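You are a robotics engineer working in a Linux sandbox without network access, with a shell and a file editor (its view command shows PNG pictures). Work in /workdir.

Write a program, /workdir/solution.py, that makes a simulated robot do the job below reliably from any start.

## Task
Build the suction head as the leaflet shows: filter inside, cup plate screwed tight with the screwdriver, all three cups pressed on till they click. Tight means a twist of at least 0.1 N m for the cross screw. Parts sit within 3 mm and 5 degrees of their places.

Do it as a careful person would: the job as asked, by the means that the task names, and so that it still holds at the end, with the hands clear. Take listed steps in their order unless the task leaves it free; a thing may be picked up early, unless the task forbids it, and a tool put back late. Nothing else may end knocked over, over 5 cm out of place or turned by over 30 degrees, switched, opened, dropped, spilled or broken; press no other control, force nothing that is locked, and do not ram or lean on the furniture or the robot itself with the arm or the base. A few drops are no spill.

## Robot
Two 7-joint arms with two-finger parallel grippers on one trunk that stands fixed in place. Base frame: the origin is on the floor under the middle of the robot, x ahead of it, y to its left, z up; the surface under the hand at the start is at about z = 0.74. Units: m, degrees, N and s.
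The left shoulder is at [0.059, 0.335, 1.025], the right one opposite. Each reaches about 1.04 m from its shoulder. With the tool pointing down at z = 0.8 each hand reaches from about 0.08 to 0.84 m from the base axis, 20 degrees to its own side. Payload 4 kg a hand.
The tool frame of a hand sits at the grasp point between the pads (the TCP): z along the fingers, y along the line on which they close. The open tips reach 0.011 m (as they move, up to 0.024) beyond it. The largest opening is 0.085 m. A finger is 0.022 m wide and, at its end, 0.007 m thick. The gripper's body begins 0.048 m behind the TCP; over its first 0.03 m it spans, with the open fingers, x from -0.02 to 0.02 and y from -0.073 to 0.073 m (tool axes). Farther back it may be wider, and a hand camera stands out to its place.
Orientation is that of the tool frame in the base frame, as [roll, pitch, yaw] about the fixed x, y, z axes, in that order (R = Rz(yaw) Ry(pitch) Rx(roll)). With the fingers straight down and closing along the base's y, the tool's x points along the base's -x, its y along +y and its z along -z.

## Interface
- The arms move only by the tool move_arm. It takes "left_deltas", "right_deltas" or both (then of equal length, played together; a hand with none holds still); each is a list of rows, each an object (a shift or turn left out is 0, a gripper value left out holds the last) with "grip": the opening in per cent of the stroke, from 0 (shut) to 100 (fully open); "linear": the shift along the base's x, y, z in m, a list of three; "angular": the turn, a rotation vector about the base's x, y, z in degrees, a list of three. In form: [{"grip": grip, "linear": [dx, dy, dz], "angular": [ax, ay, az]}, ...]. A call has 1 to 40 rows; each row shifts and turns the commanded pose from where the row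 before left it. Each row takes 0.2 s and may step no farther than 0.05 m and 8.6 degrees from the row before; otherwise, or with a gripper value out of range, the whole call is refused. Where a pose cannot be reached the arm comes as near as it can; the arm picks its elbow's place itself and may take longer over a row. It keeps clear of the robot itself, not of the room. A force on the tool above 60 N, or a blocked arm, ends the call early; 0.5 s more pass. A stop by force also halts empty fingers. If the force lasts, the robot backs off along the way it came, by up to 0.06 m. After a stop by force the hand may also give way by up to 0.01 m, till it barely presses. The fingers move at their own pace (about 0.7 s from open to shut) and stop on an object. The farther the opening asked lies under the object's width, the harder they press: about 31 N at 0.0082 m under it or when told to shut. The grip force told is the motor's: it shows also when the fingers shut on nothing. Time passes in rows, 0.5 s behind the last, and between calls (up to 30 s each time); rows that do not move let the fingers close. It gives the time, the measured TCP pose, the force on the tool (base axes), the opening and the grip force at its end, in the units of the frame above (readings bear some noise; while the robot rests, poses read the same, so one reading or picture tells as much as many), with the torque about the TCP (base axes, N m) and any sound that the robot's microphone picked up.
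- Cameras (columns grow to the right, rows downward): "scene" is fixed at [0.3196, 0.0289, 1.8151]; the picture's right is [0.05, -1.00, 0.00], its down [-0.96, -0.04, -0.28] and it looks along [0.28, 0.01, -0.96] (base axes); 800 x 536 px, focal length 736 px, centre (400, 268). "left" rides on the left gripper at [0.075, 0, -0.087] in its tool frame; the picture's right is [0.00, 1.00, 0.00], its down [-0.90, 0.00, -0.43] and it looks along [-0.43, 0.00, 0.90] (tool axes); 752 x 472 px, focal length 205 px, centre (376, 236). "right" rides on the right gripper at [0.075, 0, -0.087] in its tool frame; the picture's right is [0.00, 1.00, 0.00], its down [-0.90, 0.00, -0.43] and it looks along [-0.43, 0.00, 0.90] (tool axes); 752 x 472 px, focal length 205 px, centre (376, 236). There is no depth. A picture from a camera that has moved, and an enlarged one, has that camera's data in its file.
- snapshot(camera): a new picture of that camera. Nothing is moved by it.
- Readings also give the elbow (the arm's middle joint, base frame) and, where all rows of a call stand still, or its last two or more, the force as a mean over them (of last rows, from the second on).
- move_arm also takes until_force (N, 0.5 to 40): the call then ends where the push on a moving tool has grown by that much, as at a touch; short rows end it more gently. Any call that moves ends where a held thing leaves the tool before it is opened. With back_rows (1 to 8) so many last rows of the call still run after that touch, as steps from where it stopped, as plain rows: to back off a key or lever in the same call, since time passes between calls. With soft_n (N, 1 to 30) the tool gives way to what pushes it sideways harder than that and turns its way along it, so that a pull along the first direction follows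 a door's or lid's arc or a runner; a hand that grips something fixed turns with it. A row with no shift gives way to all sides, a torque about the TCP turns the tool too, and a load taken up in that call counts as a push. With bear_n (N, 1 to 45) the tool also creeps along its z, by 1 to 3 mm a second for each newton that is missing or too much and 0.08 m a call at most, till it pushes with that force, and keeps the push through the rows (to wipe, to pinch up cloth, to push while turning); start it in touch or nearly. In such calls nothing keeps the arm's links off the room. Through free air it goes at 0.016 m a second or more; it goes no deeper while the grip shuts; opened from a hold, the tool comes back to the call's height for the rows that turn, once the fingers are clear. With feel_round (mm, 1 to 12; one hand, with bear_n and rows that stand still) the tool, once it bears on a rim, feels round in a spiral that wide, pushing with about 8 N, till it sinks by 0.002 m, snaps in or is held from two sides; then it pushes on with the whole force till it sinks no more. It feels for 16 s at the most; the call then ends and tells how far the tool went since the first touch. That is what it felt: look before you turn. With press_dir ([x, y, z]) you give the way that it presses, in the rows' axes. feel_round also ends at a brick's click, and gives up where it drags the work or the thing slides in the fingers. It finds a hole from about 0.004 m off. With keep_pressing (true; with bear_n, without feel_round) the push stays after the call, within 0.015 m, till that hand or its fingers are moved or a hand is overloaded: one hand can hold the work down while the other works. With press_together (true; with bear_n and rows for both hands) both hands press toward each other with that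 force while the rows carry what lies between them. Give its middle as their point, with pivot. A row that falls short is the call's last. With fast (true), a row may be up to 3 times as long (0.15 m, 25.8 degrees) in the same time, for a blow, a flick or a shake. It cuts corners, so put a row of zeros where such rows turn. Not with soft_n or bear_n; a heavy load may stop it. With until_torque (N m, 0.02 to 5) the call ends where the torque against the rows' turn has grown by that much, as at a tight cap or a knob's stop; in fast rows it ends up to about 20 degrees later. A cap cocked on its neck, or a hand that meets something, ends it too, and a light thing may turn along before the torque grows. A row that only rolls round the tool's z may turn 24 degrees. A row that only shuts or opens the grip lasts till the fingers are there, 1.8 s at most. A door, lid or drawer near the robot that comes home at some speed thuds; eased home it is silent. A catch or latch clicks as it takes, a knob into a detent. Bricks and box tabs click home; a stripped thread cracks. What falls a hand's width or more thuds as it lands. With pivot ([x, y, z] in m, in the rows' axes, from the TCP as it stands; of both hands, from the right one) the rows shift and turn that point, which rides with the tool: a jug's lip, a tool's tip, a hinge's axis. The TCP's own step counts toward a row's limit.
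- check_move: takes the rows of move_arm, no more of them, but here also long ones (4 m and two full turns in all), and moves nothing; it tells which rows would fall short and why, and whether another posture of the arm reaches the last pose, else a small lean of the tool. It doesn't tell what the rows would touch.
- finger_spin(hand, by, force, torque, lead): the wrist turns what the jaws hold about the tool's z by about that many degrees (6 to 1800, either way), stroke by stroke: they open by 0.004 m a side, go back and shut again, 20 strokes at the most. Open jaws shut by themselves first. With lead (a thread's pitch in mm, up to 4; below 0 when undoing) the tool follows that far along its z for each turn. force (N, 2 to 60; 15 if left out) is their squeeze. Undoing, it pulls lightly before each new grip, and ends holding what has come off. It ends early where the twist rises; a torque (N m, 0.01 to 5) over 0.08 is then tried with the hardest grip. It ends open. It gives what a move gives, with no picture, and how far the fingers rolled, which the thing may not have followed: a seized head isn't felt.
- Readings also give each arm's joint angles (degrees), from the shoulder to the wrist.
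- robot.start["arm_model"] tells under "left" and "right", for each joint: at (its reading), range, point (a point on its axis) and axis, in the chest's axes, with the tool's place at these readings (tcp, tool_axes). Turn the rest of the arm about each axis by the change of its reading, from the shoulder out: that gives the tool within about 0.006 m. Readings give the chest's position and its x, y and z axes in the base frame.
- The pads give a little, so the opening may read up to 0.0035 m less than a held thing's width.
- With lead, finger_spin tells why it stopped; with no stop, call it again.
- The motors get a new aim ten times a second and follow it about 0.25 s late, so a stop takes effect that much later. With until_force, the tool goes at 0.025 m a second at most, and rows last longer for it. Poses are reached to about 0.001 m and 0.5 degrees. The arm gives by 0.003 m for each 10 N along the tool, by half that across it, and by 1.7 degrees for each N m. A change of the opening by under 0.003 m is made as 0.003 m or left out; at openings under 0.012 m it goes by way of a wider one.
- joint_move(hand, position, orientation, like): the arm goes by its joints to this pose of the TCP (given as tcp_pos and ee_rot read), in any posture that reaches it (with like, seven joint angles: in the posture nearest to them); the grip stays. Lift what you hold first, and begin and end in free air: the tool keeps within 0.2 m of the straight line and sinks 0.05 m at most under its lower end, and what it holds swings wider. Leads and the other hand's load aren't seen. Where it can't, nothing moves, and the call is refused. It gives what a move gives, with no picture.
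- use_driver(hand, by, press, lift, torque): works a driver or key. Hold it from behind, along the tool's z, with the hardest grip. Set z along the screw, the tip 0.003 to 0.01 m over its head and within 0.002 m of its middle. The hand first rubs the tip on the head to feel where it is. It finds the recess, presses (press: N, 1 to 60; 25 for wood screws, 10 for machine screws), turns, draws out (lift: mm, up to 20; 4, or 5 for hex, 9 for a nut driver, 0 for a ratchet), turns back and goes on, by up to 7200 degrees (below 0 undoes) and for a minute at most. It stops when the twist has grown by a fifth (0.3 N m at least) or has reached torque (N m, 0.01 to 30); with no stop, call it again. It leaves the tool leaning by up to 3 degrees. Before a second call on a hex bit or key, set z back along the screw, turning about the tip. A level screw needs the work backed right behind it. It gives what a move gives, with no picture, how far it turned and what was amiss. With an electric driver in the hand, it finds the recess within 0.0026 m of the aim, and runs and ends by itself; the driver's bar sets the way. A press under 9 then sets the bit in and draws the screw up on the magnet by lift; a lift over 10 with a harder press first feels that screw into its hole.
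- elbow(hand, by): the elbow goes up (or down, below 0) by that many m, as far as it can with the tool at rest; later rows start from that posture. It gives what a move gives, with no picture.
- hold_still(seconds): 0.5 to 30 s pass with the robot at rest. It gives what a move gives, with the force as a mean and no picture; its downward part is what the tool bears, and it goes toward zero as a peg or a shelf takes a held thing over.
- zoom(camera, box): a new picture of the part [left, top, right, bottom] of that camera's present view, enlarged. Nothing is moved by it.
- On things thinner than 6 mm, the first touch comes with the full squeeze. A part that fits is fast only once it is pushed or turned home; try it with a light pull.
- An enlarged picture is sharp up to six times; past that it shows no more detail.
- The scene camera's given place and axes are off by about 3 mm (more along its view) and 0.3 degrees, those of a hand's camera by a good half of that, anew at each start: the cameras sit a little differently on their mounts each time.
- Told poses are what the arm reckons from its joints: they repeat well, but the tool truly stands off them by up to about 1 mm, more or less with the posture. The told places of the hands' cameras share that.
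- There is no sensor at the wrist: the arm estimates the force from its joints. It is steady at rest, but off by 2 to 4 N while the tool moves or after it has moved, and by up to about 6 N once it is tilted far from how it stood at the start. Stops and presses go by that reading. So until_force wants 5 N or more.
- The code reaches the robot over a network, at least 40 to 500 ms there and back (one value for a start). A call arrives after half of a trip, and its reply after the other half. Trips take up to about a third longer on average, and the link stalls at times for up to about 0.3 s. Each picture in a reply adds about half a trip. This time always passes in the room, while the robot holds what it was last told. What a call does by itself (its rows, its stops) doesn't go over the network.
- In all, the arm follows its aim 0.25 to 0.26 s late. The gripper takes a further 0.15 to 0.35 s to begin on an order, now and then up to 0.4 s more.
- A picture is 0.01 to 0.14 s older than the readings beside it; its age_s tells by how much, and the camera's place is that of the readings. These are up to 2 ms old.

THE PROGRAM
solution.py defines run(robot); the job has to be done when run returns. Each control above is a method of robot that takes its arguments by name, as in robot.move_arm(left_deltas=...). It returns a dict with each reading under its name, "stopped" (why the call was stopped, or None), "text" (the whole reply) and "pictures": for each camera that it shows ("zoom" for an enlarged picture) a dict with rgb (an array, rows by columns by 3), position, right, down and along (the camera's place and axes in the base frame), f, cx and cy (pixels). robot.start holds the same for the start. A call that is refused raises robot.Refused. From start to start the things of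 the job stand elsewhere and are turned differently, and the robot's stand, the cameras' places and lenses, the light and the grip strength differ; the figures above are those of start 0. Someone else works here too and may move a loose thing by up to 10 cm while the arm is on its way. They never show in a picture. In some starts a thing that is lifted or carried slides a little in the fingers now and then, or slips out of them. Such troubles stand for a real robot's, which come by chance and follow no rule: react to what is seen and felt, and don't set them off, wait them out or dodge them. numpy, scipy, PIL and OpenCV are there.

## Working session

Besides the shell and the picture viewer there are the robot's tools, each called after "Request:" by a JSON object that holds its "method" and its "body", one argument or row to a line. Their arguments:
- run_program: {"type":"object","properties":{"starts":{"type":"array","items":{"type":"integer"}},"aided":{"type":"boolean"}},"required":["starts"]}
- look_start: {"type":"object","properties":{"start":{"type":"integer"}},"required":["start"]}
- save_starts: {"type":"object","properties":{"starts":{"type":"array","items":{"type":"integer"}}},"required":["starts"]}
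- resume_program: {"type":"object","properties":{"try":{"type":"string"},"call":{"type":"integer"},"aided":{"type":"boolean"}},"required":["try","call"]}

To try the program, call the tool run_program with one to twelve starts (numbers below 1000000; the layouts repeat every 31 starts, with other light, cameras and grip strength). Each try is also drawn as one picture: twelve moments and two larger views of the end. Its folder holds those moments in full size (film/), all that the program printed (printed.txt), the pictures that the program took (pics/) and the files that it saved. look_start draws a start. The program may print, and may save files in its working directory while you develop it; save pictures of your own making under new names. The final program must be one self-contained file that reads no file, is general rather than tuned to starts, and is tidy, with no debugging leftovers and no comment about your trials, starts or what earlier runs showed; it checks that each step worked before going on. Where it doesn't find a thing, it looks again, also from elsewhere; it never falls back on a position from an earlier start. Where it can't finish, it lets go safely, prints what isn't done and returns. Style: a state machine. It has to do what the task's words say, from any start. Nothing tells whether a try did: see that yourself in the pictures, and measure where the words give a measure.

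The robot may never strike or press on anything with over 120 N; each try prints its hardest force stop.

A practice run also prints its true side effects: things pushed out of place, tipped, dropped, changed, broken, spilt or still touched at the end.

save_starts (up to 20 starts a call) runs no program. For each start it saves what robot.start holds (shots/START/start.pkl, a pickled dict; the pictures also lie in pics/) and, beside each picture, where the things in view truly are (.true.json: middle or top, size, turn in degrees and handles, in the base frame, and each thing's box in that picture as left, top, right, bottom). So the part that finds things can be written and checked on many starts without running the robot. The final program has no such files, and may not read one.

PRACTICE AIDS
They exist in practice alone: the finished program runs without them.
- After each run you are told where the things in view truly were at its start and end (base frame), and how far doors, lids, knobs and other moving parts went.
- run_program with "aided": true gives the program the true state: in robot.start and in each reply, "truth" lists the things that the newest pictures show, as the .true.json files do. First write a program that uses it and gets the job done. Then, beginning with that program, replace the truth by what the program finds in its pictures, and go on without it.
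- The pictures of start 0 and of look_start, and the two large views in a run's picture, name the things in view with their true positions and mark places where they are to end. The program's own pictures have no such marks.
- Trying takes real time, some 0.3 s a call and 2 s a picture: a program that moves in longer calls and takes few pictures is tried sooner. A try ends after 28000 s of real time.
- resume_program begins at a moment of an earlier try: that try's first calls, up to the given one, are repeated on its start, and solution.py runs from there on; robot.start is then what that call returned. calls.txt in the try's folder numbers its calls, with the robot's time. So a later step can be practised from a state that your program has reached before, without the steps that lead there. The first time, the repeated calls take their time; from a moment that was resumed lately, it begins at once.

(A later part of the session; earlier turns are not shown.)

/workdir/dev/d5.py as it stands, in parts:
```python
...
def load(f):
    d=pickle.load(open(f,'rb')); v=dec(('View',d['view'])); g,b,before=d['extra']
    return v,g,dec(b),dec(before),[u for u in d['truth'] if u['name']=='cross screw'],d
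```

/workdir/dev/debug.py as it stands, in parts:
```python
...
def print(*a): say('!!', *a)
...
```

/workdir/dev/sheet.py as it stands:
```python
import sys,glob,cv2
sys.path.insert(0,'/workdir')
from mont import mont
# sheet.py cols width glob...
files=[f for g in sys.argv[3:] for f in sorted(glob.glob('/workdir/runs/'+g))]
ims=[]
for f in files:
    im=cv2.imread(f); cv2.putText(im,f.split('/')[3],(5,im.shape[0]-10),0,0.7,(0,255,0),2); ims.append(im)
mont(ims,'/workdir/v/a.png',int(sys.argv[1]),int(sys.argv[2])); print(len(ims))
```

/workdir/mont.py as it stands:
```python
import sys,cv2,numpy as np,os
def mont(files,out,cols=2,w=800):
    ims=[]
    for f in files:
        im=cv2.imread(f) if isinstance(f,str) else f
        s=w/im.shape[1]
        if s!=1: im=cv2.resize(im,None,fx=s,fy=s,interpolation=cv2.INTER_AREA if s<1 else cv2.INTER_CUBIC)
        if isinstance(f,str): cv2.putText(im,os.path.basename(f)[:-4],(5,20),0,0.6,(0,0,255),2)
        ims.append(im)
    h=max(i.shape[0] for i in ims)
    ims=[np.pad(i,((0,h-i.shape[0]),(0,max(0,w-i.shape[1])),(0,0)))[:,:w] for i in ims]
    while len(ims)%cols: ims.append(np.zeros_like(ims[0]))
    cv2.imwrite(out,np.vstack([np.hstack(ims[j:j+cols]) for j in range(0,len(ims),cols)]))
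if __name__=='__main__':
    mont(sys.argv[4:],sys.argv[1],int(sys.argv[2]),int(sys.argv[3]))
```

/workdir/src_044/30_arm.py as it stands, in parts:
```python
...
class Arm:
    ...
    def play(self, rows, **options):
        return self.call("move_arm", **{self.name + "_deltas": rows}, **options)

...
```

```bash
cd /workdir; for x in "45 421 437" "45 651 655" "45 686 697" "66 408 419" "66 477 488" "66 511 522" "71 281 293" "71 316 328"; do set -- $x; echo "== $1"; awk -v a=$2 -v b=$3 '$1>=a && $1<=b' runs/046_start$1/moves.txt | grep -v "hold_still" | sed 's/\] \[[^]]*\] stopped/] stopped/; s/move_arm //; s/{} \[\] //' | cut -c1-200; done
```

```text
== 45
422 left 1 {} [{'grip': 0.0}] [0.2801, 0.5498, 0.95] [179.8, 0.1, -90.3] F [-0.5, -1.6, -0.3] w 0.0 30.8 [-71.8, 9.6, -30.5, 117.1, 6.2, 54.9, 128.3] 
424 left 33 [0.6442, 0.2638, 0.8312] [-179.2, 50.2, 75.7] F [-3.2, -0.1, 1.5] w 0.0 30.2 [-15.9, 68.6, -4.5, 50.1, -38.3, 90.2, -52.0] 
426 left 4 [0.6406, 0.2517, 0.8221] [179.8, 50.2, 74.9] F [-2.3, 1.0, 0.6] w 0.0 30.5 [-15.3, 68.1, -4.9, 53.1, -38.6, 87.3, -50.5] 
428 left 3 [0.6398, 0.252, 0.8224] [179.8, 49.6, 74.9] F [-2.4, 0.5, 0.0] w 0.0 30.3 [-15.1, 67.7, -4.7, 53.7, -38.4, 86.8, -50.5] 
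430 left 3 [0.6396, 0.2518, 0.8217] [179.7, 50.2, 74.4] F [-2.6, 0.2, -0.1] w 0.0 31.0 [-15.2, 68.3, -4.9, 52.8, -38.4, 87.6, -50.4] 
431 left 17 {'until_force': 10} [] [0.6279, 0.2082, 0.7834] [-179.7, 49.7, 75.2] F [-1.6, 3.1, 2.4] w 0.0 30.5 [-12.0, 68.9, -5.6, 59.5, -39.7, 79.4, -48.6] 
432 left 21 {'until_force': 5} [] [0.6279, 0.208, 0.7819] [-179.7, 49.7, 75.1] F [-1.1, 0.2, 2.8] w 0.0 30.2 [-12.0, 69.1, -5.6, 59.4, -39.7, 79.4, -48.5] stopped in row 8 (left hand): the force on th
433 left 13 {'until_force': 20} [] [0.6371, 0.2458, 0.7818] [-179.7, 49.7, 75.2] F [-1.6, -1.1, 0.2] w 0.0 30.1 [-14.6, 71.2, -4.8, 53.9, -38.4, 84.0, -48.6] 
434 left 5 [0.6374, 0.2459, 0.8017] [-179.7, 49.7, 75.1] F [-1.4, -0.3, -0.1] w 0.0 31.0 [-14.7, 69.3, -4.9, 54.2, -38.4, 85.2, -49.6] 
== 45
652 left 1 {} [{'grip': 0.0}] [0.6277, 0.2006, 0.8475] [-180.0, 0.1, 89.8] F [1.6, -0.4, 1.2] w 0.0179 38.0 [32.7, 51.5, 40.6, 73.4, -33.7, 66.9, -79.7] 
654 left 40 [0.6293, 0.2102, 0.8753] [178.5, 6.5, 62.4] F [-1.4, -1.0, 0.2] w 0.0 30.3 [23.7, 48.0, 31.4, 70.8, -31.3, 70.5, -51.8] stopped in row 10 (left hand): the held thing left the tool; the com
655 left 9 [0.6293, 0.2102, 0.9257] [178.4, 6.5, 62.6] F [-0.6, -0.8, 0.9] w 0.0 30.2 [23.6, 45.0, 32.1, 66.7, -29.4, 76.8, -54.2] 
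== 45
686 left 4 [0.6407, 0.2544, 0.8216] [-179.9, 50.3, 75.1] F [-1.7, 0.1, 1.2] w 0.0 30.4 [-17.3, 68.9, -9.8, 52.4, -34.4, 86.5, -52.5] 
688 left 3 [0.6405, 0.2544, 0.8225] [-179.8, 49.8, 75.1] F [-2.1, 0.2, 0.9] w 0.0 30.6 [-17.1, 68.5, -9.6, 52.7, -34.3, 86.2, -52.7] 
690 left 3 [0.6403, 0.2535, 0.8215] [180.0, 50.3, 75.1] F [-1.8, 0.4, -0.4] w 0.0 31.0 [-17.2, 68.8, -9.8, 52.5, -34.5, 86.3, -52.5] 
691 left 17 {'until_force': 10} [] [0.6292, 0.2105, 0.7831] [-179.8, 49.9, 75.1] F [-2.0, 0.7, 0.7] w 0.0 30.7 [-14.3, 69.6, -10.4, 58.8, -35.6, 78.3, -50.5] 
692 left 21 {'until_force': 5} [] [0.6311, 0.2108, 0.782] [179.7, 50.0, 74.8] F [-2.1, -0.4, 1.7] w 0.0 30.3 [-14.4, 69.9, -10.5, 58.5, -35.7, 78.2, -50.3] stopped in row 8 (left hand): the force on t
693 left 13 {'until_force': 20} [] [0.6401, 0.249, 0.7813] [179.8, 50.0, 74.9] F [-1.7, -0.4, 1.7] w 0.0 30.3 [-16.8, 72.0, -9.6, 52.9, -34.5, 83.1, -50.2] 
694 left 5 [0.6397, 0.2488, 0.8019] [179.7, 50.0, 74.8] F [-2.0, -0.1, -0.3] w 0.0 30.5 [-16.8, 70.1, -9.7, 53.4, -34.5, 84.2, -51.2] 
== 66
408 left 4 [0.6661, 0.2026, 0.8259] [-179.8, -40.4, -90.0] F [1.1, 0.3, -1.8] w 0.0 25.6 [-19.0, 61.1, -26.1, 67.9, -20.6, 59.0, 106.4] 
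410 left 3 [0.6668, 0.202, 0.8253] [179.5, -40.0, -89.5] F [1.1, 0.0, -0.9] w 0.0 25.3 [-18.5, 61.2, -25.7, 67.1, -20.4, 59.8, 105.6] 
412 left 3 [0.6664, 0.203, 0.8254] [-179.9, -39.9, -90.4] F [1.4, -0.5, -0.8] w 0.0 24.8 [-18.6, 61.1, -25.8, 67.2, -20.1, 59.6, 106.2] 
413 left 17 {'until_force': 10} [] [0.666, 0.1642, 0.7796] [-179.9, -39.9, -90.0] F [0.9, 0.9, -1.5] w 0.0 25.6 [-15.0, 64.7, -25.1, 69.0, -21.8, 52.9, 107.0] 
414 left 21 {'until_force': 5} [] [0.6666, 0.1649, 0.7779] [-180.0, -39.9, -89.9] F [1.1, 1.5, -0.8] w 0.0 25.0 [-15.0, 65.0, -25.1, 68.9, -21.7, 52.9, 107.1] stopped in row 7 (left hand): the force o
415 left 13 {'until_force': 20} [] [0.6659, 0.2042, 0.7776] [-180.0, -39.9, -89.9] F [1.8, -0.9, -1.9] w 0.0 24.4 [-18.5, 65.3, -25.1, 68.1, -20.7, 55.6, 109.2] 
416 left 5 [0.6662, 0.2044, 0.7981] [-179.9, -39.9, -89.9] F [0.3, -0.6, -2.2] w 0.0 24.5 [-18.6, 63.4, -25.2, 68.0, -20.7, 57.1, 108.0] 
== 66
477 left 4 [0.6671, 0.2234, 0.8063] [179.6, -60.2, -89.6] F [-0.5, -1.2, -3.0] w 0.0 24.9 [-33.1, 78.7, -46.3, 61.1, -13.9, 64.8, 111.2] 
479 left 3 [0.6673, 0.2222, 0.8063] [-179.4, -60.0, -90.5] F [-0.7, -0.9, -3.4] w 0.0 24.6 [-33.2, 78.5, -46.4, 61.6, -13.8, 64.2, 111.6] 
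481 left 3 [0.6664, 0.223, 0.8066] [-179.3, -60.0, -90.5] F [0.0, -1.0, -2.7] w 0.0 25.1 [-33.3, 78.5, -46.4, 61.8, -13.8, 64.1, 111.7] 
482 left 18 {'until_force': 10} [] [0.6671, 0.17, 0.7751] [179.7, -59.9, -90.0] F [1.7, -0.4, -2.5] w 0.0 25.3 [-29.0, 81.1, -46.5, 63.1, -14.1, 58.2, 111.6] 
483 left 21 {'until_force': 5} [] [0.6674, 0.1704, 0.7746] [179.7, -59.9, -90.0] F [2.0, -0.6, -1.7] w 0.0 25.2 [-29.0, 81.2, -46.5, 63.0, -14.1, 58.2, 111.6] stopped in row 7 (left hand): the force o
484 left 13 {'until_force': 20} [] [0.6668, 0.2108, 0.7745] [179.7, -59.8, -90.0] F [1.6, -0.6, -2.5] w 0.0 25.2 [-31.8, 81.5, -45.9, 60.7, -13.1, 62.6, 112.6] 
485 left 5 [0.6668, 0.2106, 0.7949] [179.7, -59.8, -90.0] F [2.9, -0.3, -3.2] w 0.0 24.6 [-32.0, 79.5, -46.3, 61.5, -13.5, 63.1, 111.3] 
== 66
511 left 4 [0.6462, 0.1985, 0.8251] [-179.9, -40.1, -60.3] F [0.0, -0.5, -2.1] w 0.0 24.4 [-34.8, 59.9, -52.4, 96.5, 18.9, 20.1, 52.1] 
513 left 3 [0.6462, 0.1986, 0.8254] [-179.8, -40.1, -59.8] F [0.5, -0.5, -2.3] w 0.0 24.9 [-34.7, 59.6, -52.1, 96.9, 18.7, 19.5, 51.6] 
515 left 3 [0.6462, 0.1989, 0.8263] [-179.9, -40.1, -60.2] F [0.5, -0.8, -2.8] w 0.0 25.0 [-34.8, 59.8, -52.5, 96.5, 18.8, 20.3, 52.0] 
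516 left 18 {'until_force': 10} [] [0.6664, 0.1647, 0.78] [179.5, -40.0, -59.9] F [0.4, -0.6, -1.9] w 0.0 25.0 [-28.0, 64.9, -48.4, 92.4, 19.7, 16.8, 50.9] 
517 left 21 {'until_force': 5} [] [0.6667, 0.1656, 0.772] [179.5, -39.9, -59.8] F [0.9, 0.4, -2.1] w 0.0 24.7 [-27.9, 65.8, -48.0, 92.3, 20.0, 16.1, 51.2] stopped in row 15 (left hand): the force on t
518 left 13 {'until_force': 20} [] [0.6453, 0.1987, 0.7721] [179.5, -40.0, -59.9] F [0.9, -0.3, -0.1] w 0.0 25.6 [-33.5, 65.4, -49.4, 96.6, 21.0, 15.7, 53.5] 
519 left 5 [0.6456, 0.1989, 0.7921] [179.5, -40.0, -59.8] F [0.9, 0.0, -1.1] w 0.0 24.6 [-33.9, 63.3, -50.6, 96.5, 20.2, 17.6, 52.8] 
522 left 9 [0.6457, 0.1985, 0.8428] [179.5, -39.9, -59.9] F [0.9, -0.8, -1.2] w 0.0 26.0 [-35.3, 58.4, -53.7, 95.8, 18.1, 22.7, 51.5] 
== 71
282 left 4 [0.5054, -0.0397, 0.8218] [179.7, 50.0, -135.1] F [3.0, 4.3, -0.8] w 0.0 27.1 [51.6, 64.0, -23.3, 69.1, 65.8, 87.2, 40.7] 
284 left 3 [0.5068, -0.0397, 0.8226] [179.8, 50.0, -135.5] F [2.4, 3.0, -1.3] w 0.0 27.5 [51.5, 63.8, -23.3, 69.5, 66.1, 86.8, 40.8] 
286 left 3 [0.5057, -0.0404, 0.8213] [-179.5, 49.9, -134.5] F [3.1, 2.7, -0.1] w 0.0 27.5 [51.5, 63.8, -23.3, 69.4, 65.9, 86.7, 40.2] 
287 left 18 {'until_force': 10} [] [0.5385, -0.0072, 0.7841] [179.7, 50.0, -135.1] F [2.7, 2.8, -0.7] w 0.0 27.5 [47.3, 66.5, -22.4, 71.9, 69.4, 82.0, 38.9] 
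288 left 21 {'until_force': 5} [] [0.5386, -0.0076, 0.7786] [179.7, 50.0, -135.0] F [1.9, 4.0, 1.3] w 0.0 28.3 [47.4, 67.0, -22.2, 71.7, 69.4, 81.7, 38.6] stopped in row 10 (left hand): the force on t
289 left 13 {'until_force': 20} [] [0.5101, -0.0358, 0.7786] [179.8, 50.0, -135.0] F [3.4, 3.6, -1.9] w 0.0 27.5 [51.3, 68.1, -22.7, 69.0, 67.5, 84.5, 38.0] 
290 left 5 [0.5103, -0.0364, 0.7989] [179.8, 50.0, -135.0] F [2.3, 3.5, -1.8] w 0.0 27.3 [51.2, 66.1, -22.9, 69.1, 66.8, 85.5, 39.3] 
== 71
317 left 4 [0.6053, 0.1554, 0.8249] [-179.8, -40.0, -90.1] F [0.2, -0.5, -0.9] w 0.0 28.1 [-27.8, 62.4, -49.0, 83.9, 2.8, 44.4, 87.9] 
319 left 3 [0.6047, 0.1545, 0.8256] [179.7, -40.3, -89.7] F [-0.5, -1.1, -1.1] w 0.0 27.6 [-27.8, 62.6, -49.0, 83.7, 2.6, 44.7, 87.8] 
321 left 3 [0.6053, 0.1548, 0.8252] [-179.8, -40.0, -90.1] F [-0.4, -0.5, -1.4] w 0.0 27.4 [-27.8, 62.4, -49.0, 83.9, 2.7, 44.3, 87.9] 
322 left 17 {'until_force': 10} [] [0.6062, 0.1181, 0.7838] [-179.9, -39.6, -90.0] F [-0.5, 0.1, 2.1] w 0.0 27.6 [-22.9, 66.1, -46.9, 84.0, 3.7, 38.6, 86.7] stopped in row 17 (left hand): the force on
323 left 21 {'until_force': 5} [] [0.606, 0.1183, 0.7838] [-180.0, -39.6, -89.9] F [0.6, -1.1, 0.6] w 0.0 27.7 [-22.9, 66.1, -46.9, 84.0, 3.7, 38.6, 86.7] stopped in row 4 (left hand): the force on th
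324 left 12 {'until_force': 20} [] [0.6062, 0.1587, 0.783] [-180.0, -39.6, -89.9] F [0.4, -1.0, -0.8] w 0.0 27.6 [-27.3, 66.4, -47.4, 83.9, 4.4, 41.3, 89.4] 
325 left 5 [0.6059, 0.1585, 0.8036] [-179.9, -39.6, -89.9] F [-0.1, -1.3, -1.2] w 0.0 27.6 [-27.6, 64.3, -48.1, 84.0, 3.8, 42.9, 88.5] 
```

```bash
cd /workdir; cat > /tmp/t.py <<'P'
import glob,pickle,subprocess
fs=[]
for run,tags in (('046_start68',['q0.46']),('046_start45',['q0.39','q0.46','q0.60']),('046_start71',['q0.40'])):
    for f in sorted(glob.glob('/workdir/runs/%s/dbg/*screw.pkl'%run)):
        t=pickle.load(open(f,'rb'))['tag']
        if any(x in t for x in tags) and 'load' not in t: fs.append(f.replace('.pkl','.jpg').replace('/workdir/runs/',''))
print(fs); subprocess.run(['python3','dev/sheet.py','5','380']+fs[:25])
P
python3 /tmp/t.py | tail -1
```

```text
['046_start68/dbg/063_scene_screw.jpg', '046_start45/dbg/020_scene_screw.jpg', '046_start45/dbg/154_scene_screw.jpg', '046_start45/dbg/159_scene_screw.jpg', '046_start45/dbg/180_scene_screw.jpg', '046_start71/dbg/185_hand_screw.jpg']
```

View /workdir/v/a.png

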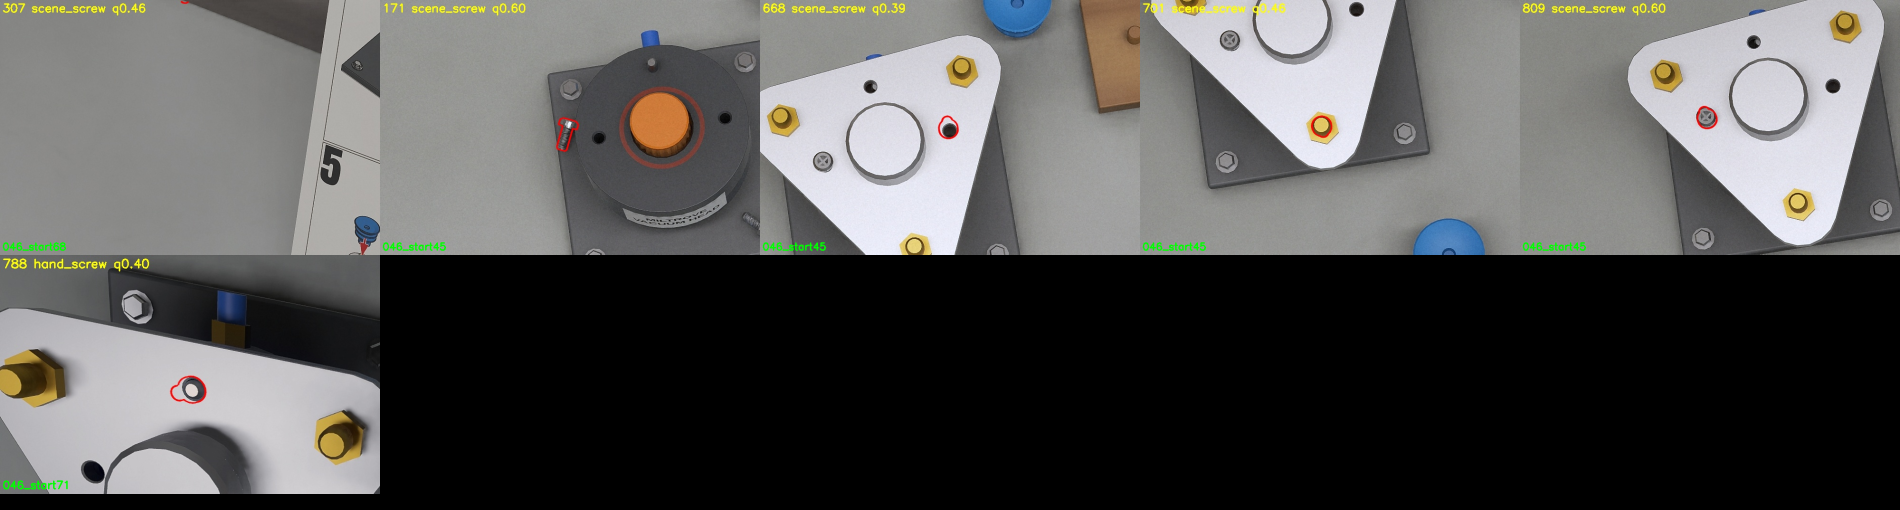

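```bash
cd /workdir; for x in "46 749 755" "45 853 859"; do set -- $x; echo "== $1"; awk -v a=$2 -v b=$3 '$1>=a && $1<=b' runs/046_start$1/moves.txt | grep -v "hold_still" | sed 's/\] \[[^]]*\] stopped/] stopped/; s/move_arm //; s/{} \[\] //' | cut -c1-200; done; grep -n "shows(" src/*.py
```

```text
== 46
749 left 17 [0.6849, 0.1148, 0.8427] [-179.9, -0.1, 83.5] F [-1.1, -0.4, 0.3] w 0.0847 0.1 [25.8, 59.4, 19.7, 48.2, -17.3, 74.8, -94.3] 
752 left 1 {} [{'grip': 0.0}] [0.686, 0.1224, 0.8418] [-179.8, -0.8, 83.9] F [-0.4, 5.9, 0.9] w 0.0 26.1 [25.6, 59.4, 20.0, 48.3, -17.0, 74.8, -94.3] 
754 left 40 [0.6851, 0.1164, 0.8627] [-180.0, 0.3, 82.0] F [0.4, 1.1, -0.3] w 0.0 28.2 [25.3, 58.1, 19.3, 47.2, -17.0, 76.8, -92.9] stopped in row 4 (left hand): the held thing left the tool; the comm
755 left 9 [0.6852, 0.1165, 0.913] [179.9, 0.4, 82.0] F [0.6, -0.5, -2.0] w 0.0 28.0 [24.7, 56.0, 19.5, 41.9, -16.6, 83.7, -93.7] 
== 45
853 left 14 [0.6276, 0.215, 0.841] [-179.9, 0.3, 91.4] F [-1.6, -0.1, 1.5] w 0.0846 0.2 [28.8, 50.4, 35.1, 74.3, -29.8, 64.4, -82.2] 
856 left 1 {} [{'grip': 0.0}] [0.6275, 0.2224, 0.842] [180.0, -0.3, 91.8] F [-0.3, 6.1, 2.1] w 0.0 27.9 [28.7, 50.3, 35.5, 74.6, -29.4, 64.2, -82.2] 
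858 left 40 [0.6277, 0.2152, 0.8625] [-179.8, 0.7, 89.6] F [0.0, -0.3, 1.7] w 0.0 30.2 [28.4, 48.7, 34.9, 73.1, -28.7, 66.9, -81.1] stopped in row 4 (left hand): the held thing left the tool; the comm
859 left 9 [0.6273, 0.2157, 0.9131] [-179.9, 0.7, 89.7] F [-1.1, -0.9, 0.0] w 0.0 30.3 [28.5, 45.5, 36.0, 69.2, -26.7, 73.3, -82.9] 
src/20_vision.py:67:    def shows(self, points, margin=3):
src/20_vision.py:74:        return float(np.mean(self.shows(points) & ~self.cover(self.hidden)[vs, us]))
src/20_vision.py:119:            uv, free = self.project(p) + 0.1 * outward[k], self.shows(p)
src/40_bench.py:48:    def shows(self, thing, eye):
src/60_hands.py:101:        return self.bench.relief(thing).shows(thing, origin(arm.pose @ arm.camera.place))
src/60_hands.py:109:            good = [T for T in poses if others.shows(thing, origin(T @ arm.camera.place))]
src/70_job.py:42:                if view.share(WORK_AREA[view.shows(WORK_AREA)]) > 0.95:
```

```bash
cd /workdir; ls; wc -l src/*; cat src/10_geometry* src/15_models*
```

```text
__pycache__
build.sh
dev
ex
mont.py
pics
resume.sh
runs
shots
solution.py
src
src_029
src_030
src_034
src_035
src_036
src_043
src_044
src_v0
src_v1
start0
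v
   152 src/10_geometry.py
   144 src/15_models.py
   230 src/20_vision.py
   278 src/30_arm.py
   330 src/40_bench.py
   233 src/50_planner.py
   480 src/60_hands.py
   205 src/70_job.py
  2052 total
"""Builds the suction head: filter, cup plate, two screws and three cups.

The job is a state machine (class Job). Each state finds what it needs in new
pictures, acts, checks the outcome and names the next state. Poses are 4 x 4
matrices in the base frame; lengths are in m, angles in degrees.
"""
import functools
import itertools
from collections import Counter
from contextlib import suppress
from dataclasses import dataclass, field, replace

import cv2
import numpy as np
from scipy.spatial.transform import Rotation

X, Y, Z = np.eye(3)
TABLE = 0.74


class Setback(Exception):
    """A step did not work; its state may be tried again."""


# --------------------------------------------------------------------- geometry

def unit(v):
    v = np.asarray(v, float)
    return v / np.linalg.norm(v, axis=-1, keepdims=True)


def turn(axis, degrees):
    return rotation(unit(axis) * degrees)


def rotation(vector):
    return cv2.Rodrigues(np.radians(vector))[0]


def rotation_vector(R):
    return Rotation.from_matrix(R).as_rotvec(degrees=True)


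def heading(degrees):
    return turn(Z, degrees) @ X


def bearing(v):
    return float(np.degrees(np.arctan2(v[1], v[0])))


def wrap(degrees):
    return (degrees + 180.0) % 360.0 - 180.0


def angle(a, b):
    return float(np.degrees(np.arccos(np.clip(unit(a) @ unit(b), -1, 1))))


def swing(a, b):
    """The least rotation that takes direction a to direction b."""
    axis = np.cross(a, b)
    return turn(axis, angle(a, b)) if np.linalg.norm(axis) > 1e-9 else np.eye(3)


def axes(z, x):
    """The rotation with this z axis and its x axis nearest to x."""
    z = unit(z)
    y = unit(np.cross(z, x))
    return np.column_stack([np.cross(y, z), y, z])


def pose(position=(0, 0, 0), R=np.eye(3)):
    T = np.eye(4)
    T[:3, :3], T[:3, 3] = R, position
    return T


def origin(T):
    return T[:3, 3]


def inverse(T):
    return pose(-T[:3, :3].T @ origin(T), T[:3, :3].T)


def apply(T, points):
    return np.asarray(points, float) @ T[:3, :3].T + origin(T)


def shifted(T, by):
    return pose(by) @ T


def raised(T, by):
    return shifted(T, by * Z)


def backed(T, by):
    """The tool pose T drawn back along its fingers."""
    return T @ pose(-by * Z)


def apart(a, b):
    """The level distance between two points."""
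    return float(np.hypot(*(np.asarray(a)[:2] - np.asarray(b)[:2])))


def difference(A, B):
    """The distance and the angle between two poses."""
    cosine = (np.sum(A[:3, :3] * B[:3, :3]) - 1) / 2
    return float(np.linalg.norm(origin(A) - origin(B))), float(np.degrees(np.arccos(np.clip(cosine, -1, 1))))


def near(A, B, distance, degrees):
    return all(np.less(difference(A, B), (distance, degrees)))


def tool_axes(yaw, lean=(0, 0, 0)):
    """Fingers down, turned by yaw about the vertical, then leaned by a rotation vector."""
    return rotation(lean) @ turn(Z, yaw) @ np.diag([-1.0, 1, -1])


def yaw_and_lean(R):
    lean = swing(-Z, R[:, 2])
    return bearing(-lean.T @ R[:, 0]), rotation_vector(lean)


def ring(radius, z, centre=(0, 0), n=32, phase=0.0):
    a = np.radians(phase + np.arange(n) * 360 / n)
    return np.column_stack([centre[0] + radius * np.cos(a), centre[1] + radius * np.sin(a), np.full(n, z)])


def lathe(*profile, centre=(0, 0)):
    """A turned body as convex solids, from (z, radius) pairs."""
    rings = [ring(r, z, centre) for z, r in profile]
    return [np.vstack(pair) for pair in zip(rings, rings[1:])]


def box(xs, ys, zs):
    return np.array(list(itertools.product(xs, ys, zs)), float)


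def moved(T, solids):
    return [apply(T, s) for s in solids]


def probing(pitch, rings):
    """Level offsets from the middle outward, on a grid of triangles."""
    grid = [pitch * (i * X + j * heading(60)) for i, j in itertools.product(range(-rings, rings + 1), repeat=2)]
    return sorted((p for p in grid if np.linalg.norm(p) < pitch * (rings + 0.01)), key=np.linalg.norm)


# ------------------------------------------------------------- the parts' shapes
# A turned part has its origin at the end that goes into the assembly; its z runs to the other end.

HOUSING_TOP = 0.075
SCREW_HOLES = np.array([[0, 0.035, 0], [0, -0.035, 0]])
NIPPLES = np.array([0.058 * heading(a) for a in (60, -60, 180)])
PLATE_TOP, NIPPLE_TOP, BOSS_TOP = 0.008, 0.023, 0.030
RACK_TOP, RECESS = 0.012, 0.003
FILTER_DEPTH, SCREW_TRAVEL, CUP_SEAT, LOOSE_CUP = 0.024, 0.006, 0.013, 0.021

FILTER = lathe((0, 0.016), (0.038, 0.016))
CUP = lathe((0, 0.0094), (0.012, 0.0094), (0.0162, 0.0162), (0.0178, 0.0162), (0.0213, 0.0128),
            (0.0253, 0.0173), (0.0269, 0.0173), (0.0294, 0.0144), (0.035, 0.0197), (0.036, 0.0197))
SHANK = lathe((0, 0.0022), (0.001, 0.003), (0.014, 0.003))
HEAD = lathe((0.014, 0.0055), (0.017, 0.0055), (0.0183, 0.004))
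BIT = lathe((0, 0.001), (0.005, 0.0028), (0.013, 0.0028))
WINGS = [np.vstack([box((-r, r), (-w, w), [z]) for z, r, w in ((0, 6e-4, 3e-4), (0.0045, 0.0028, 3e-4), (0.013, 0.0028, 0.0012))])
         @ turn(Z, a) for a in (0, 90)]
BLADE = lathe((0.013, 0.003), (0.103, 0.003))
HANDLE = lathe((0.103, 0.0107), (0.107, 0.0128), (0.122, 0.0122), (0.138, 0.0151), (0.154, 0.0164),
               (0.188, 0.0164), (0.197, 0.0153), (0.202, 0.007))
GREEN_ENDS = lathe((0.105, 0.012), (0.121, 0.012)) + lathe((0.185, 0.016), (0.199, 0.014))
TRIANGLE = [np.vstack([ring(0.0208, z, c) for c in NIPPLES for z in (0, PLATE_TOP)])]
BOSS = lathe((PLATE_TOP, 0.021), (BOSS_TOP, 0.021))
BRASS = [s for c in NIPPLES for s in [np.vstack([ring(0.0084, z, c, 6) for z in (PLATE_TOP, 0.0135)])]
         + lathe((0.0135, 0.0047), (NIPPLE_TOP, 0.0047), centre=c)]
PLATE_HOLES = [ring(0.0037, PLATE_TOP, c) for c in SCREW_HOLES]
PIN_HOLE = [ring(0.0034, PLATE_TOP, (0.035, 0))]

# The fixtures, from the middle of the housing's top.
SEAL = [ring(0.0235, 0.0005)]
TAPPED_HOLES = [ring(0.0032, 0, c) for c in SCREW_HOLES]
PIN = lathe((0, 0.003), (0.008, 0.003), centre=(0.035, 0))
BASE_PLATE = [box((-0.0655, 0.0655), (-0.0655, 0.0655), (-HOUSING_TOP, 0.008 - HOUSING_TOP))]
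BOLTS = [s for corner in itertools.product((-0.052, 0.052), repeat=2)
         for s in lathe((-HOUSING_TOP, 0.0062), (0.013 - HOUSING_TOP, 0.0062), centre=corner)]
POST = lathe((-HOUSING_TOP, 0.032), (-0.042, 0.032))
HOUSING = lathe((-0.042, 0.048), (0, 0.048))
INLET = [box((0.04, 0.067), (-0.008, 0.008), (-0.036, -0.02))]
RACK = [box((0.024, 0.094), (-0.327, -0.127), (-HOUSING_TOP, RACK_TOP - HOUSING_TOP)),
        box((-0.022, 0.024), (-0.287, -0.167), (-HOUSING_TOP, RACK_TOP - HOUSING_TOP))]
PEGS = [s for y in (-0.155, -0.227, -0.3) for s in lathe((-0.07, 0.005), (-0.05, 0.005), centre=(0.064, y))]
RACK_HOLES = [ring(0.003, RACK_TOP - HOUSING_TOP, (0, y)) for y in (-0.197, -0.257)]
TABLE_HALF = np.array([0.42, 0.62])

# The leaflet is a tent; it is known by the blue cups in its drawings (across, up the page).
LEAFLET = [box((-d, d), (-0.21, 0.21), (0, 0.265 * (1.08 - d / 0.0965))) for d in np.linspace(0.0965, 0.008, 12)]
LEAFLET_PRINT = np.array([(-0.091 + 0.342 * up, across, 0.94 * up - 0.011) for across, up in [
    (-0.161, 0.105), (-0.126, 0.034), (-0.09, 0.105), (-0.011, 0.115), (0.037, 0.091),
    (0.042, 0.132), (0.111, 0.143), (0.124, 0.099), (0.158, 0.082), (0.161, 0.111)]])


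@dataclass(eq=False)
class Kind:
    """A kind of loose thing: its looks, how it is gripped, and how it lies on its side."""
    name: str
    count: int
    looks: list
    length: float
    width: float
    grip_at: float
    grip_depth: float
    slope: float = 0.0
    lying_height: float = 0.0
    more_solids: list = field(default_factory=list)

    @property
    def solids(self):
        return list({id(s): s for _, solids in self.looks for s in solids}.values()) + self.more_solids

    @property
    def radius(self):
        return float(np.linalg.norm(np.vstack(self.solids) - self.length / 2 * Z, axis=1).max())

    def lying(self, foot, direction):
        tilted = axes(turn(Z, direction) @ turn(Y, -self.slope) @ X, Z)
        return pose(foot + self.lying_height * Z, tilted) @ pose(-self.length / 2 * Z)

    def leaning(self, foot, direction, slope):
        T = pose(foot, axes(turn(Z, direction) @ turn(Y, -slope) @ X, Z)) @ pose(-self.length / 2 * Z)
        return raised(T, foot[2] - apply(T, np.vstack(self.solids))[:, 2].min())

    def standing(self, foot, yaw=0.0):
        return pose(foot, turn(Z, yaw))

    def upended(self, foot, yaw=0.0):
        return pose(foot + self.length * Z, turn(Z, yaw) @ turn(X, 180))


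AIR_FILTER = Kind("filter", 1, [("orange", FILTER)], length=0.038,
                  width=0.032, grip_at=0.033, grip_depth=0.006, lying_height=0.016)
CUP_PLATE = Kind("plate", 1, [("brass", BRASS), ("dark", PLATE_HOLES + PIN_HOLE)], length=BOSS_TOP,
                 width=0.042, grip_at=0.021, grip_depth=0.009, more_solids=TRIANGLE + BOSS)
SCREW = Kind("screw", 2, [("rough", SHANK + HEAD), ("grey", SHANK + HEAD)], length=0.018,
             width=0.011, grip_at=0.0157, grip_depth=0.002, slope=12, lying_height=0.0043)
SUCTION_CUP = Kind("cup", 3, [("blue", CUP)], length=0.036,
                   width=0.039, grip_at=0.031, grip_depth=0.014, slope=16, lying_height=0.0168)
DRIVER = Kind("screwdriver", 1, [("dark", HANDLE), ("dark", BIT)], length=0.202,
              width=0.006, grip_at=0.085, grip_depth=0.007, slope=3.3, lying_height=0.0148, more_solids=BLADE)
KINDS = (AIR_FILTER, CUP_PLATE, SCREW, SUCTION_CUP, DRIVER)

# What shows of a thing in the fingers, and of a part in its seat.
HELD_LOOKS = {CUP_PLATE: CUP_PLATE.looks + [("grey", TRIANGLE)],
              SCREW: [("grey", SHANK + HEAD), ("grey", [ring(0.0044, 0.0183)])],
              DRIVER: [("grey", HANDLE), ("grey", BLADE), ("dark", BIT)]}
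SEATED_LOOKS = {AIR_FILTER: [("orange", lathe((FILTER_DEPTH, 0.016), (0.038, 0.016)))],
                SCREW: [("grey", [ring(0.0044, 0.018)]), ("grey", [ring(0.0028, 0.018)]),
                        ("grey", lathe((0.014, 0.0053), (0.017, 0.0053), (0.018, 0.0044)))],
                CUP_PLATE: CUP_PLATE.looks, SUCTION_CUP: SUCTION_CUP.looks}


@dataclass(eq=False)
class Thing:
    kind: Kind
    pose: np.ndarray
    quality: float = 1.0

    def along(self, length):
        return apply(self.pose, length * Z)

    @property
    def middle(self):
        return self.along(self.kind.length / 2)

    @property
    def axis(self):
        return self.pose[:3, 2]

    @property
    def upright(self):
        return self.axis[2] > 0.8

    @property
    def lies(self):
        return abs(self.axis[2]) < 0.8

    @property
    def solids(self):
        return moved(self.pose, self.kind.solids)

    @property
    def floor(self):
        return np.vstack(self.solids)[:, 2].min()
```

```bash
cd /workdir; cat src/20_vision*
```

```text
# ----------------------------------------------------------------------- vision

SHADES = {"grey": (1 / 3, 1 / 3, 1 / 3), "dark": (-1 / 3, -1 / 3, -1 / 3), "blue": (-1.5, 0, 1.5),
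          "orange": (2, -1.5, -0.5), "red": (3, -3, 0), "green": (-2.5, 5, -2.5), "brass": (1, 1, -2)}


def smooth(image, sigma):
    return cv2.GaussianBlur(image.astype(np.float32), (0, 0), sigma)


def disc(radius):
    return cv2.getStructuringElement(cv2.MORPH_ELLIPSE, (2 * int(round(radius)) + 1,) * 2)


def grown(mask, pixels):
    return cv2.dilate(mask.astype(np.uint8), disc(pixels)) > 0


class View:
    """A picture with its camera. Its colours are scaled so that the table is near 1."""

    def __init__(self, picture, white, error=0.0, hidden=()):
        self.rgb = picture["rgb"].astype(np.float32) / np.float32(white)
        self.position = np.asarray(picture["position"], float) + error
        self.axes = np.array([picture[k] for k in ("right", "down", "along")], float)
        self.f, self.centre = picture["f"], np.array([picture["cx"], picture["cy"]]) - 0.5
        self.size = np.array(self.rgb.shape[1::-1])
        self.hidden = [solid for solid in hidden if self.cover([solid]).any()]
        self.shades = {}

    def shade(self, name):
        """The picture with its colours mixed so that one kind of surface stands out."""
        if name not in self.shades:
            self.shades[name] = self.roughness() if name == "rough" else self.rgb @ np.float32(SHADES[name])
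        return self.shades[name]

    def tint(self, name):
        """Like shade, but the same in light and shadow."""
        return smooth(self.shade(name), 0.8) / (smooth(self.rgb.max(axis=2), 0.8) + 0.06)

    def roughness(self):
        """Fine detail that runs both ways: a screw has it; bare surfaces, shadows and straight edges have not."""
        down, across = np.gradient(smooth(self.shade("grey"), 1.1) - smooth(self.shade("grey"), 2.7))
        a, b, c = (smooth(product, 2) for product in (across * across, across * down, down * down))
        mean, spread = (a + c) / 2, np.hypot((a - c) / 2, b)
        detail = np.sqrt(np.maximum(mean - spread, 0)) - 0.1 * np.sqrt(mean + spread)
        detail = np.maximum(detail - 1.3 * np.median(detail), 0)
        return detail / (detail + 0.0006) * ~self.cover(self.hidden)

    def project(self, points):
        d = (np.asarray(points) - self.position) @ self.axes.T
        return self.centre + self.f * d[..., :2] / np.maximum(d[..., 2:], 0.005)

    def at_height(self, pixel, z):
        ray = np.append((np.asarray(pixel) - self.centre) / self.f, 1) @ self.axes
        return self.position + ray * (z - self.position[2]) / ray[2]

    def scale(self, point):
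        """Pixels per metre at a point."""
        return self.f / max(0.005, (point - self.position) @ self.axes[2])

    @property
    def table_scale(self):
        return self.scale(self.at_height((self.size - 1) / 2, TABLE))

    def shows(self, points, margin=3):
        uv = self.project(points)
        return np.all((uv > margin) & (uv < self.size - 1 - margin), axis=-1)

    def share(self, points):
        """The share of these points that are in the picture and not behind the robot."""
        us, vs = np.clip(self.project(points), 0, self.size - 1).round().astype(int).T
        return float(np.mean(self.shows(points) & ~self.cover(self.hidden)[vs, us]))

    def cover(self, solids):
        """The pixels that these solids cover."""
        mask = np.zeros(self.size[::-1], np.uint8)
        for solid in solids:
            corners = np.clip(self.project(solid), -2e4, 2e4).round().astype(np.int32)
            cv2.fillConvexPoly(mask, cv2.convexHull(corners), 1)
        return mask > 0

    def spots(self, mask, z, least, most):
        """The middles of the mask's blobs whose inner radius lies within bounds, at height z."""
        depth = cv2.distanceTransform(mask.astype(np.uint8), cv2.DIST_L2, 5)
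        peaks = np.argwhere((depth > 0) & (depth == cv2.dilate(depth, np.ones((5, 5)))))
        found, taken = [], []
        for v, u in sorted(peaks, key=lambda p: -depth[p[0], p[1]])[:1500]:
            point = self.at_height((u, v), z)
            radius = depth[v, u] / self.scale(point)
            if radius >= least and all(apart(point, p) > 1.6 * r for p, r in taken):
                taken.append((point, radius))
                if radius <= most:
                    found.append(point)
        return found

    def hull(self, solid):
        """A convex solid's corners on its outline, their pixels, and its edges' outward normals."""
        uv = self.project(solid)
        order = cv2.convexHull(uv.astype(np.float32), returnPoints=False)[:, 0]
        edges = np.roll(uv[order], -1, axis=0) - uv[order]
        keep = np.linalg.norm(edges, axis=1) > 1e-6
        return solid[order][keep], uv[order][keep], unit(edges[keep]) @ [[0, -1], [1, 0]]

    def outline(self, solids, hidden=(), count=160):
        """Points on the visible outline of a union of convex solids, and its normals in the picture."""
        hulls = [self.hull(s) for s in [*solids, *hidden, *self.hidden]]
        points, normals = [], []
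        spans = [np.linalg.norm(np.roll(uv, -1, axis=0) - uv, axis=1) for _, uv, _ in hulls[:len(solids)]]
        spacing = sum(s.sum() for s in spans) / (3 * count)
        for i, span in enumerate(spans):
            corners, _, outward = hulls[i]
            ends = np.cumsum(span)
            way = np.arange(spacing / 2, ends[-1], spacing)
            k = np.searchsorted(ends, way)
            back = ((ends[k] - way) / span[k])[:, None]
            p = back * corners[k] + (1 - back) * np.roll(corners, -1, axis=0)[k]
            uv, free = self.project(p) + 0.1 * outward[k], self.shows(p)
            for j, (_, pixels, sides) in enumerate(hulls):
                if j != i and len(pixels) > 2:
                    free &= (uv @ sides.T - np.sum(pixels * sides, axis=1)).max(axis=1) > 0
            points.append(p[free])
            normals.append(outward[k][free])
        points, normals = np.vstack(points), np.vstack(normals)
        every = max(1, len(points) // count)
        return points[::every], normals[::every]


class Camera:
    """One of the robot's cameras. Its place and error are told in the frame of what carries it."""

    def __init__(self, robot, name, carrier=np.eye(4)):
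        self.robot, self.name = robot, name
        picture = robot.snapshot(camera=name)["pictures"][name]
        directions = np.transpose([picture[k] for k in ("right", "down", "along")])
        self.place = inverse(carrier) @ pose(picture["position"], directions)
        self.f, self.centre = picture["f"], np.array([picture["cx"], picture["cy"]])
        self.size = np.array(picture["rgb"].shape[1::-1])
        self.white, self.error = np.ones(3), np.zeros(3)

    def look(self, point=None, radius=None, carrier=np.eye(4), hidden=()):
        """A new picture: the whole view, or enlarged so that it shows this radius round the point."""
        error = carrier[:3, :3] @ self.error
        if point is None:
            picture = self.robot.snapshot(camera=self.name)["pictures"][self.name]
        else:
            seen = apply(inverse(carrier @ self.place), point - error)
            scale = self.f / max(seen[2], 0.02)
            half = self.size * np.clip(radius * scale / self.size[1], 1 / 12, 1 / 2.02)
            middle = np.clip(self.centre + scale * seen[:2], half, self.size - half)
            corners = np.r_[middle - half, middle + half].tolist()
            picture = self.robot.zoom(camera=self.name, box=corners)["pictures"]["zoom"]
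        return View(picture, self.white, error, hidden)

    def balance(self, view):
        """Takes the commonest colour of a picture, the table's, as white."""
        self.white = self.white * np.median(view.rgb.reshape(-1, 3), axis=0)


class Edges:
    """Tells how well an outline, moved in many ways, lies on the edges of one picture."""

    def __init__(self, view, name, points, normals, doubt):
        self.view, self.points, self.normals, self.signed = view, points, normals, name != "grey"
        scale = view.scale(points.mean(axis=0))
        blur = max(1.1, 0.4 * doubt * scale, 0.0007 * scale if name == "rough" else 0)
        uv = view.project(points)
        border = 3 * (doubt * scale + blur) + 4
        self.corner = np.maximum(uv.min(axis=0) - border, 0).astype(int)
        right, bottom = (uv.max(axis=0) + border).astype(int)
        part = smooth(view.shade(name)[self.corner[1]:bottom, self.corner[0]:right], blur)
        self.slopes = np.dstack(np.gradient(part)[::-1]).astype(np.float32) * np.float32(2.5 * np.hypot(blur, 1.3))

    def strength(self, points):
        uv = (self.view.project(points) - self.corner).astype(np.float32)
        slope = cv2.remap(self.slopes, uv[..., 0], uv[..., 1], cv2.INTER_CUBIC)
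        across = -np.sum(slope * self.normals, axis=-1)
        along = slope[..., 0] * self.normals[:, 1] - slope[..., 1] * self.normals[:, 0]
        edge = np.maximum((across if self.signed else np.abs(across)) - 0.7 * np.abs(along), 0)
        return edge / (edge + 0.25)


def fit(views, looks, T, shift, twist=(0, 0, 0), frame=np.eye(3), hidden=(), rounds=4, tries=160):
    """Moves a model from pose T till its outlines lie on the edges of the pictures.

    looks is a list of (shade name, solids). shift and twist tell how far the pose may be off
    along and about the axes of frame. Returns the pose and its quality, from 0 to 1.
    """
    random = np.random.default_rng(0)
    leeway = np.r_[shift, np.radians(twist)]
    size = max(np.linalg.norm(s, axis=1).max() for _, solids in looks for s in solids)
    mean, spread, quality = np.zeros(6), np.diag((leeway > 0) * 1.0), 0.0

    def placed(x):
        change = np.atleast_2d(x) * leeway
        return Rotation.from_rotvec(change[:, 3:] @ frame.T).as_matrix() @ T[:3, :3], origin(T) + change[:, :3] @ frame.T

    doubt = max(max(shift), 0.5 * size * leeway[3:].max())
    for _ in range(rounds):
        now = pose(*[a[0] for a in placed(mean)][::-1])
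        edges = []
        for view, (name, solids) in itertools.product(views, looks):
            points, normals = view.outline(moved(now, solids), hidden)
            if len(points) >= 12:
                edges.append((Edges(view, name, points, normals, doubt), apply(inverse(now), points)))
        if not edges:
            return T, 0.0
        for _ in range(4):
            x = np.clip(mean + random.standard_normal((tries, 6)) @ spread, -3, 3)
            x[0] = mean
            R, p = placed(x)
            marks = np.mean([e.strength(local @ R.transpose(0, 2, 1) + p[:, None]).mean(axis=1) for e, local in edges], 0)
            best = x[np.argsort(-marks * (1 - 0.006 * np.sum(x ** 2, axis=1)))[:tries // 8]]
            values, vectors = np.linalg.eigh(np.cov(best.T) + np.outer(best.mean(0) - mean, best.mean(0) - mean) / 2)
            mean, spread, quality = best.mean(axis=0), (vectors * np.sqrt(np.maximum(values, 0))).T, marks.max()
        doubt /= 3
        spread = 1.3 * spread + np.diag(leeway > 0) * 0.3 * doubt / max(max(shift), 1e-4)
    return pose(*[a[0] for a in placed(mean)][::-1]), float(quality)



def best_fit(starts, fit_from, enough):
    """The best result of fitting from one pose after the other, till a result is good enough."""
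    best = starts[0], 0.0
    for T in starts:
        best = max(best, fit_from(T), key=lambda result: result[1])
        if best[1] > enough:
            break
    return best
```

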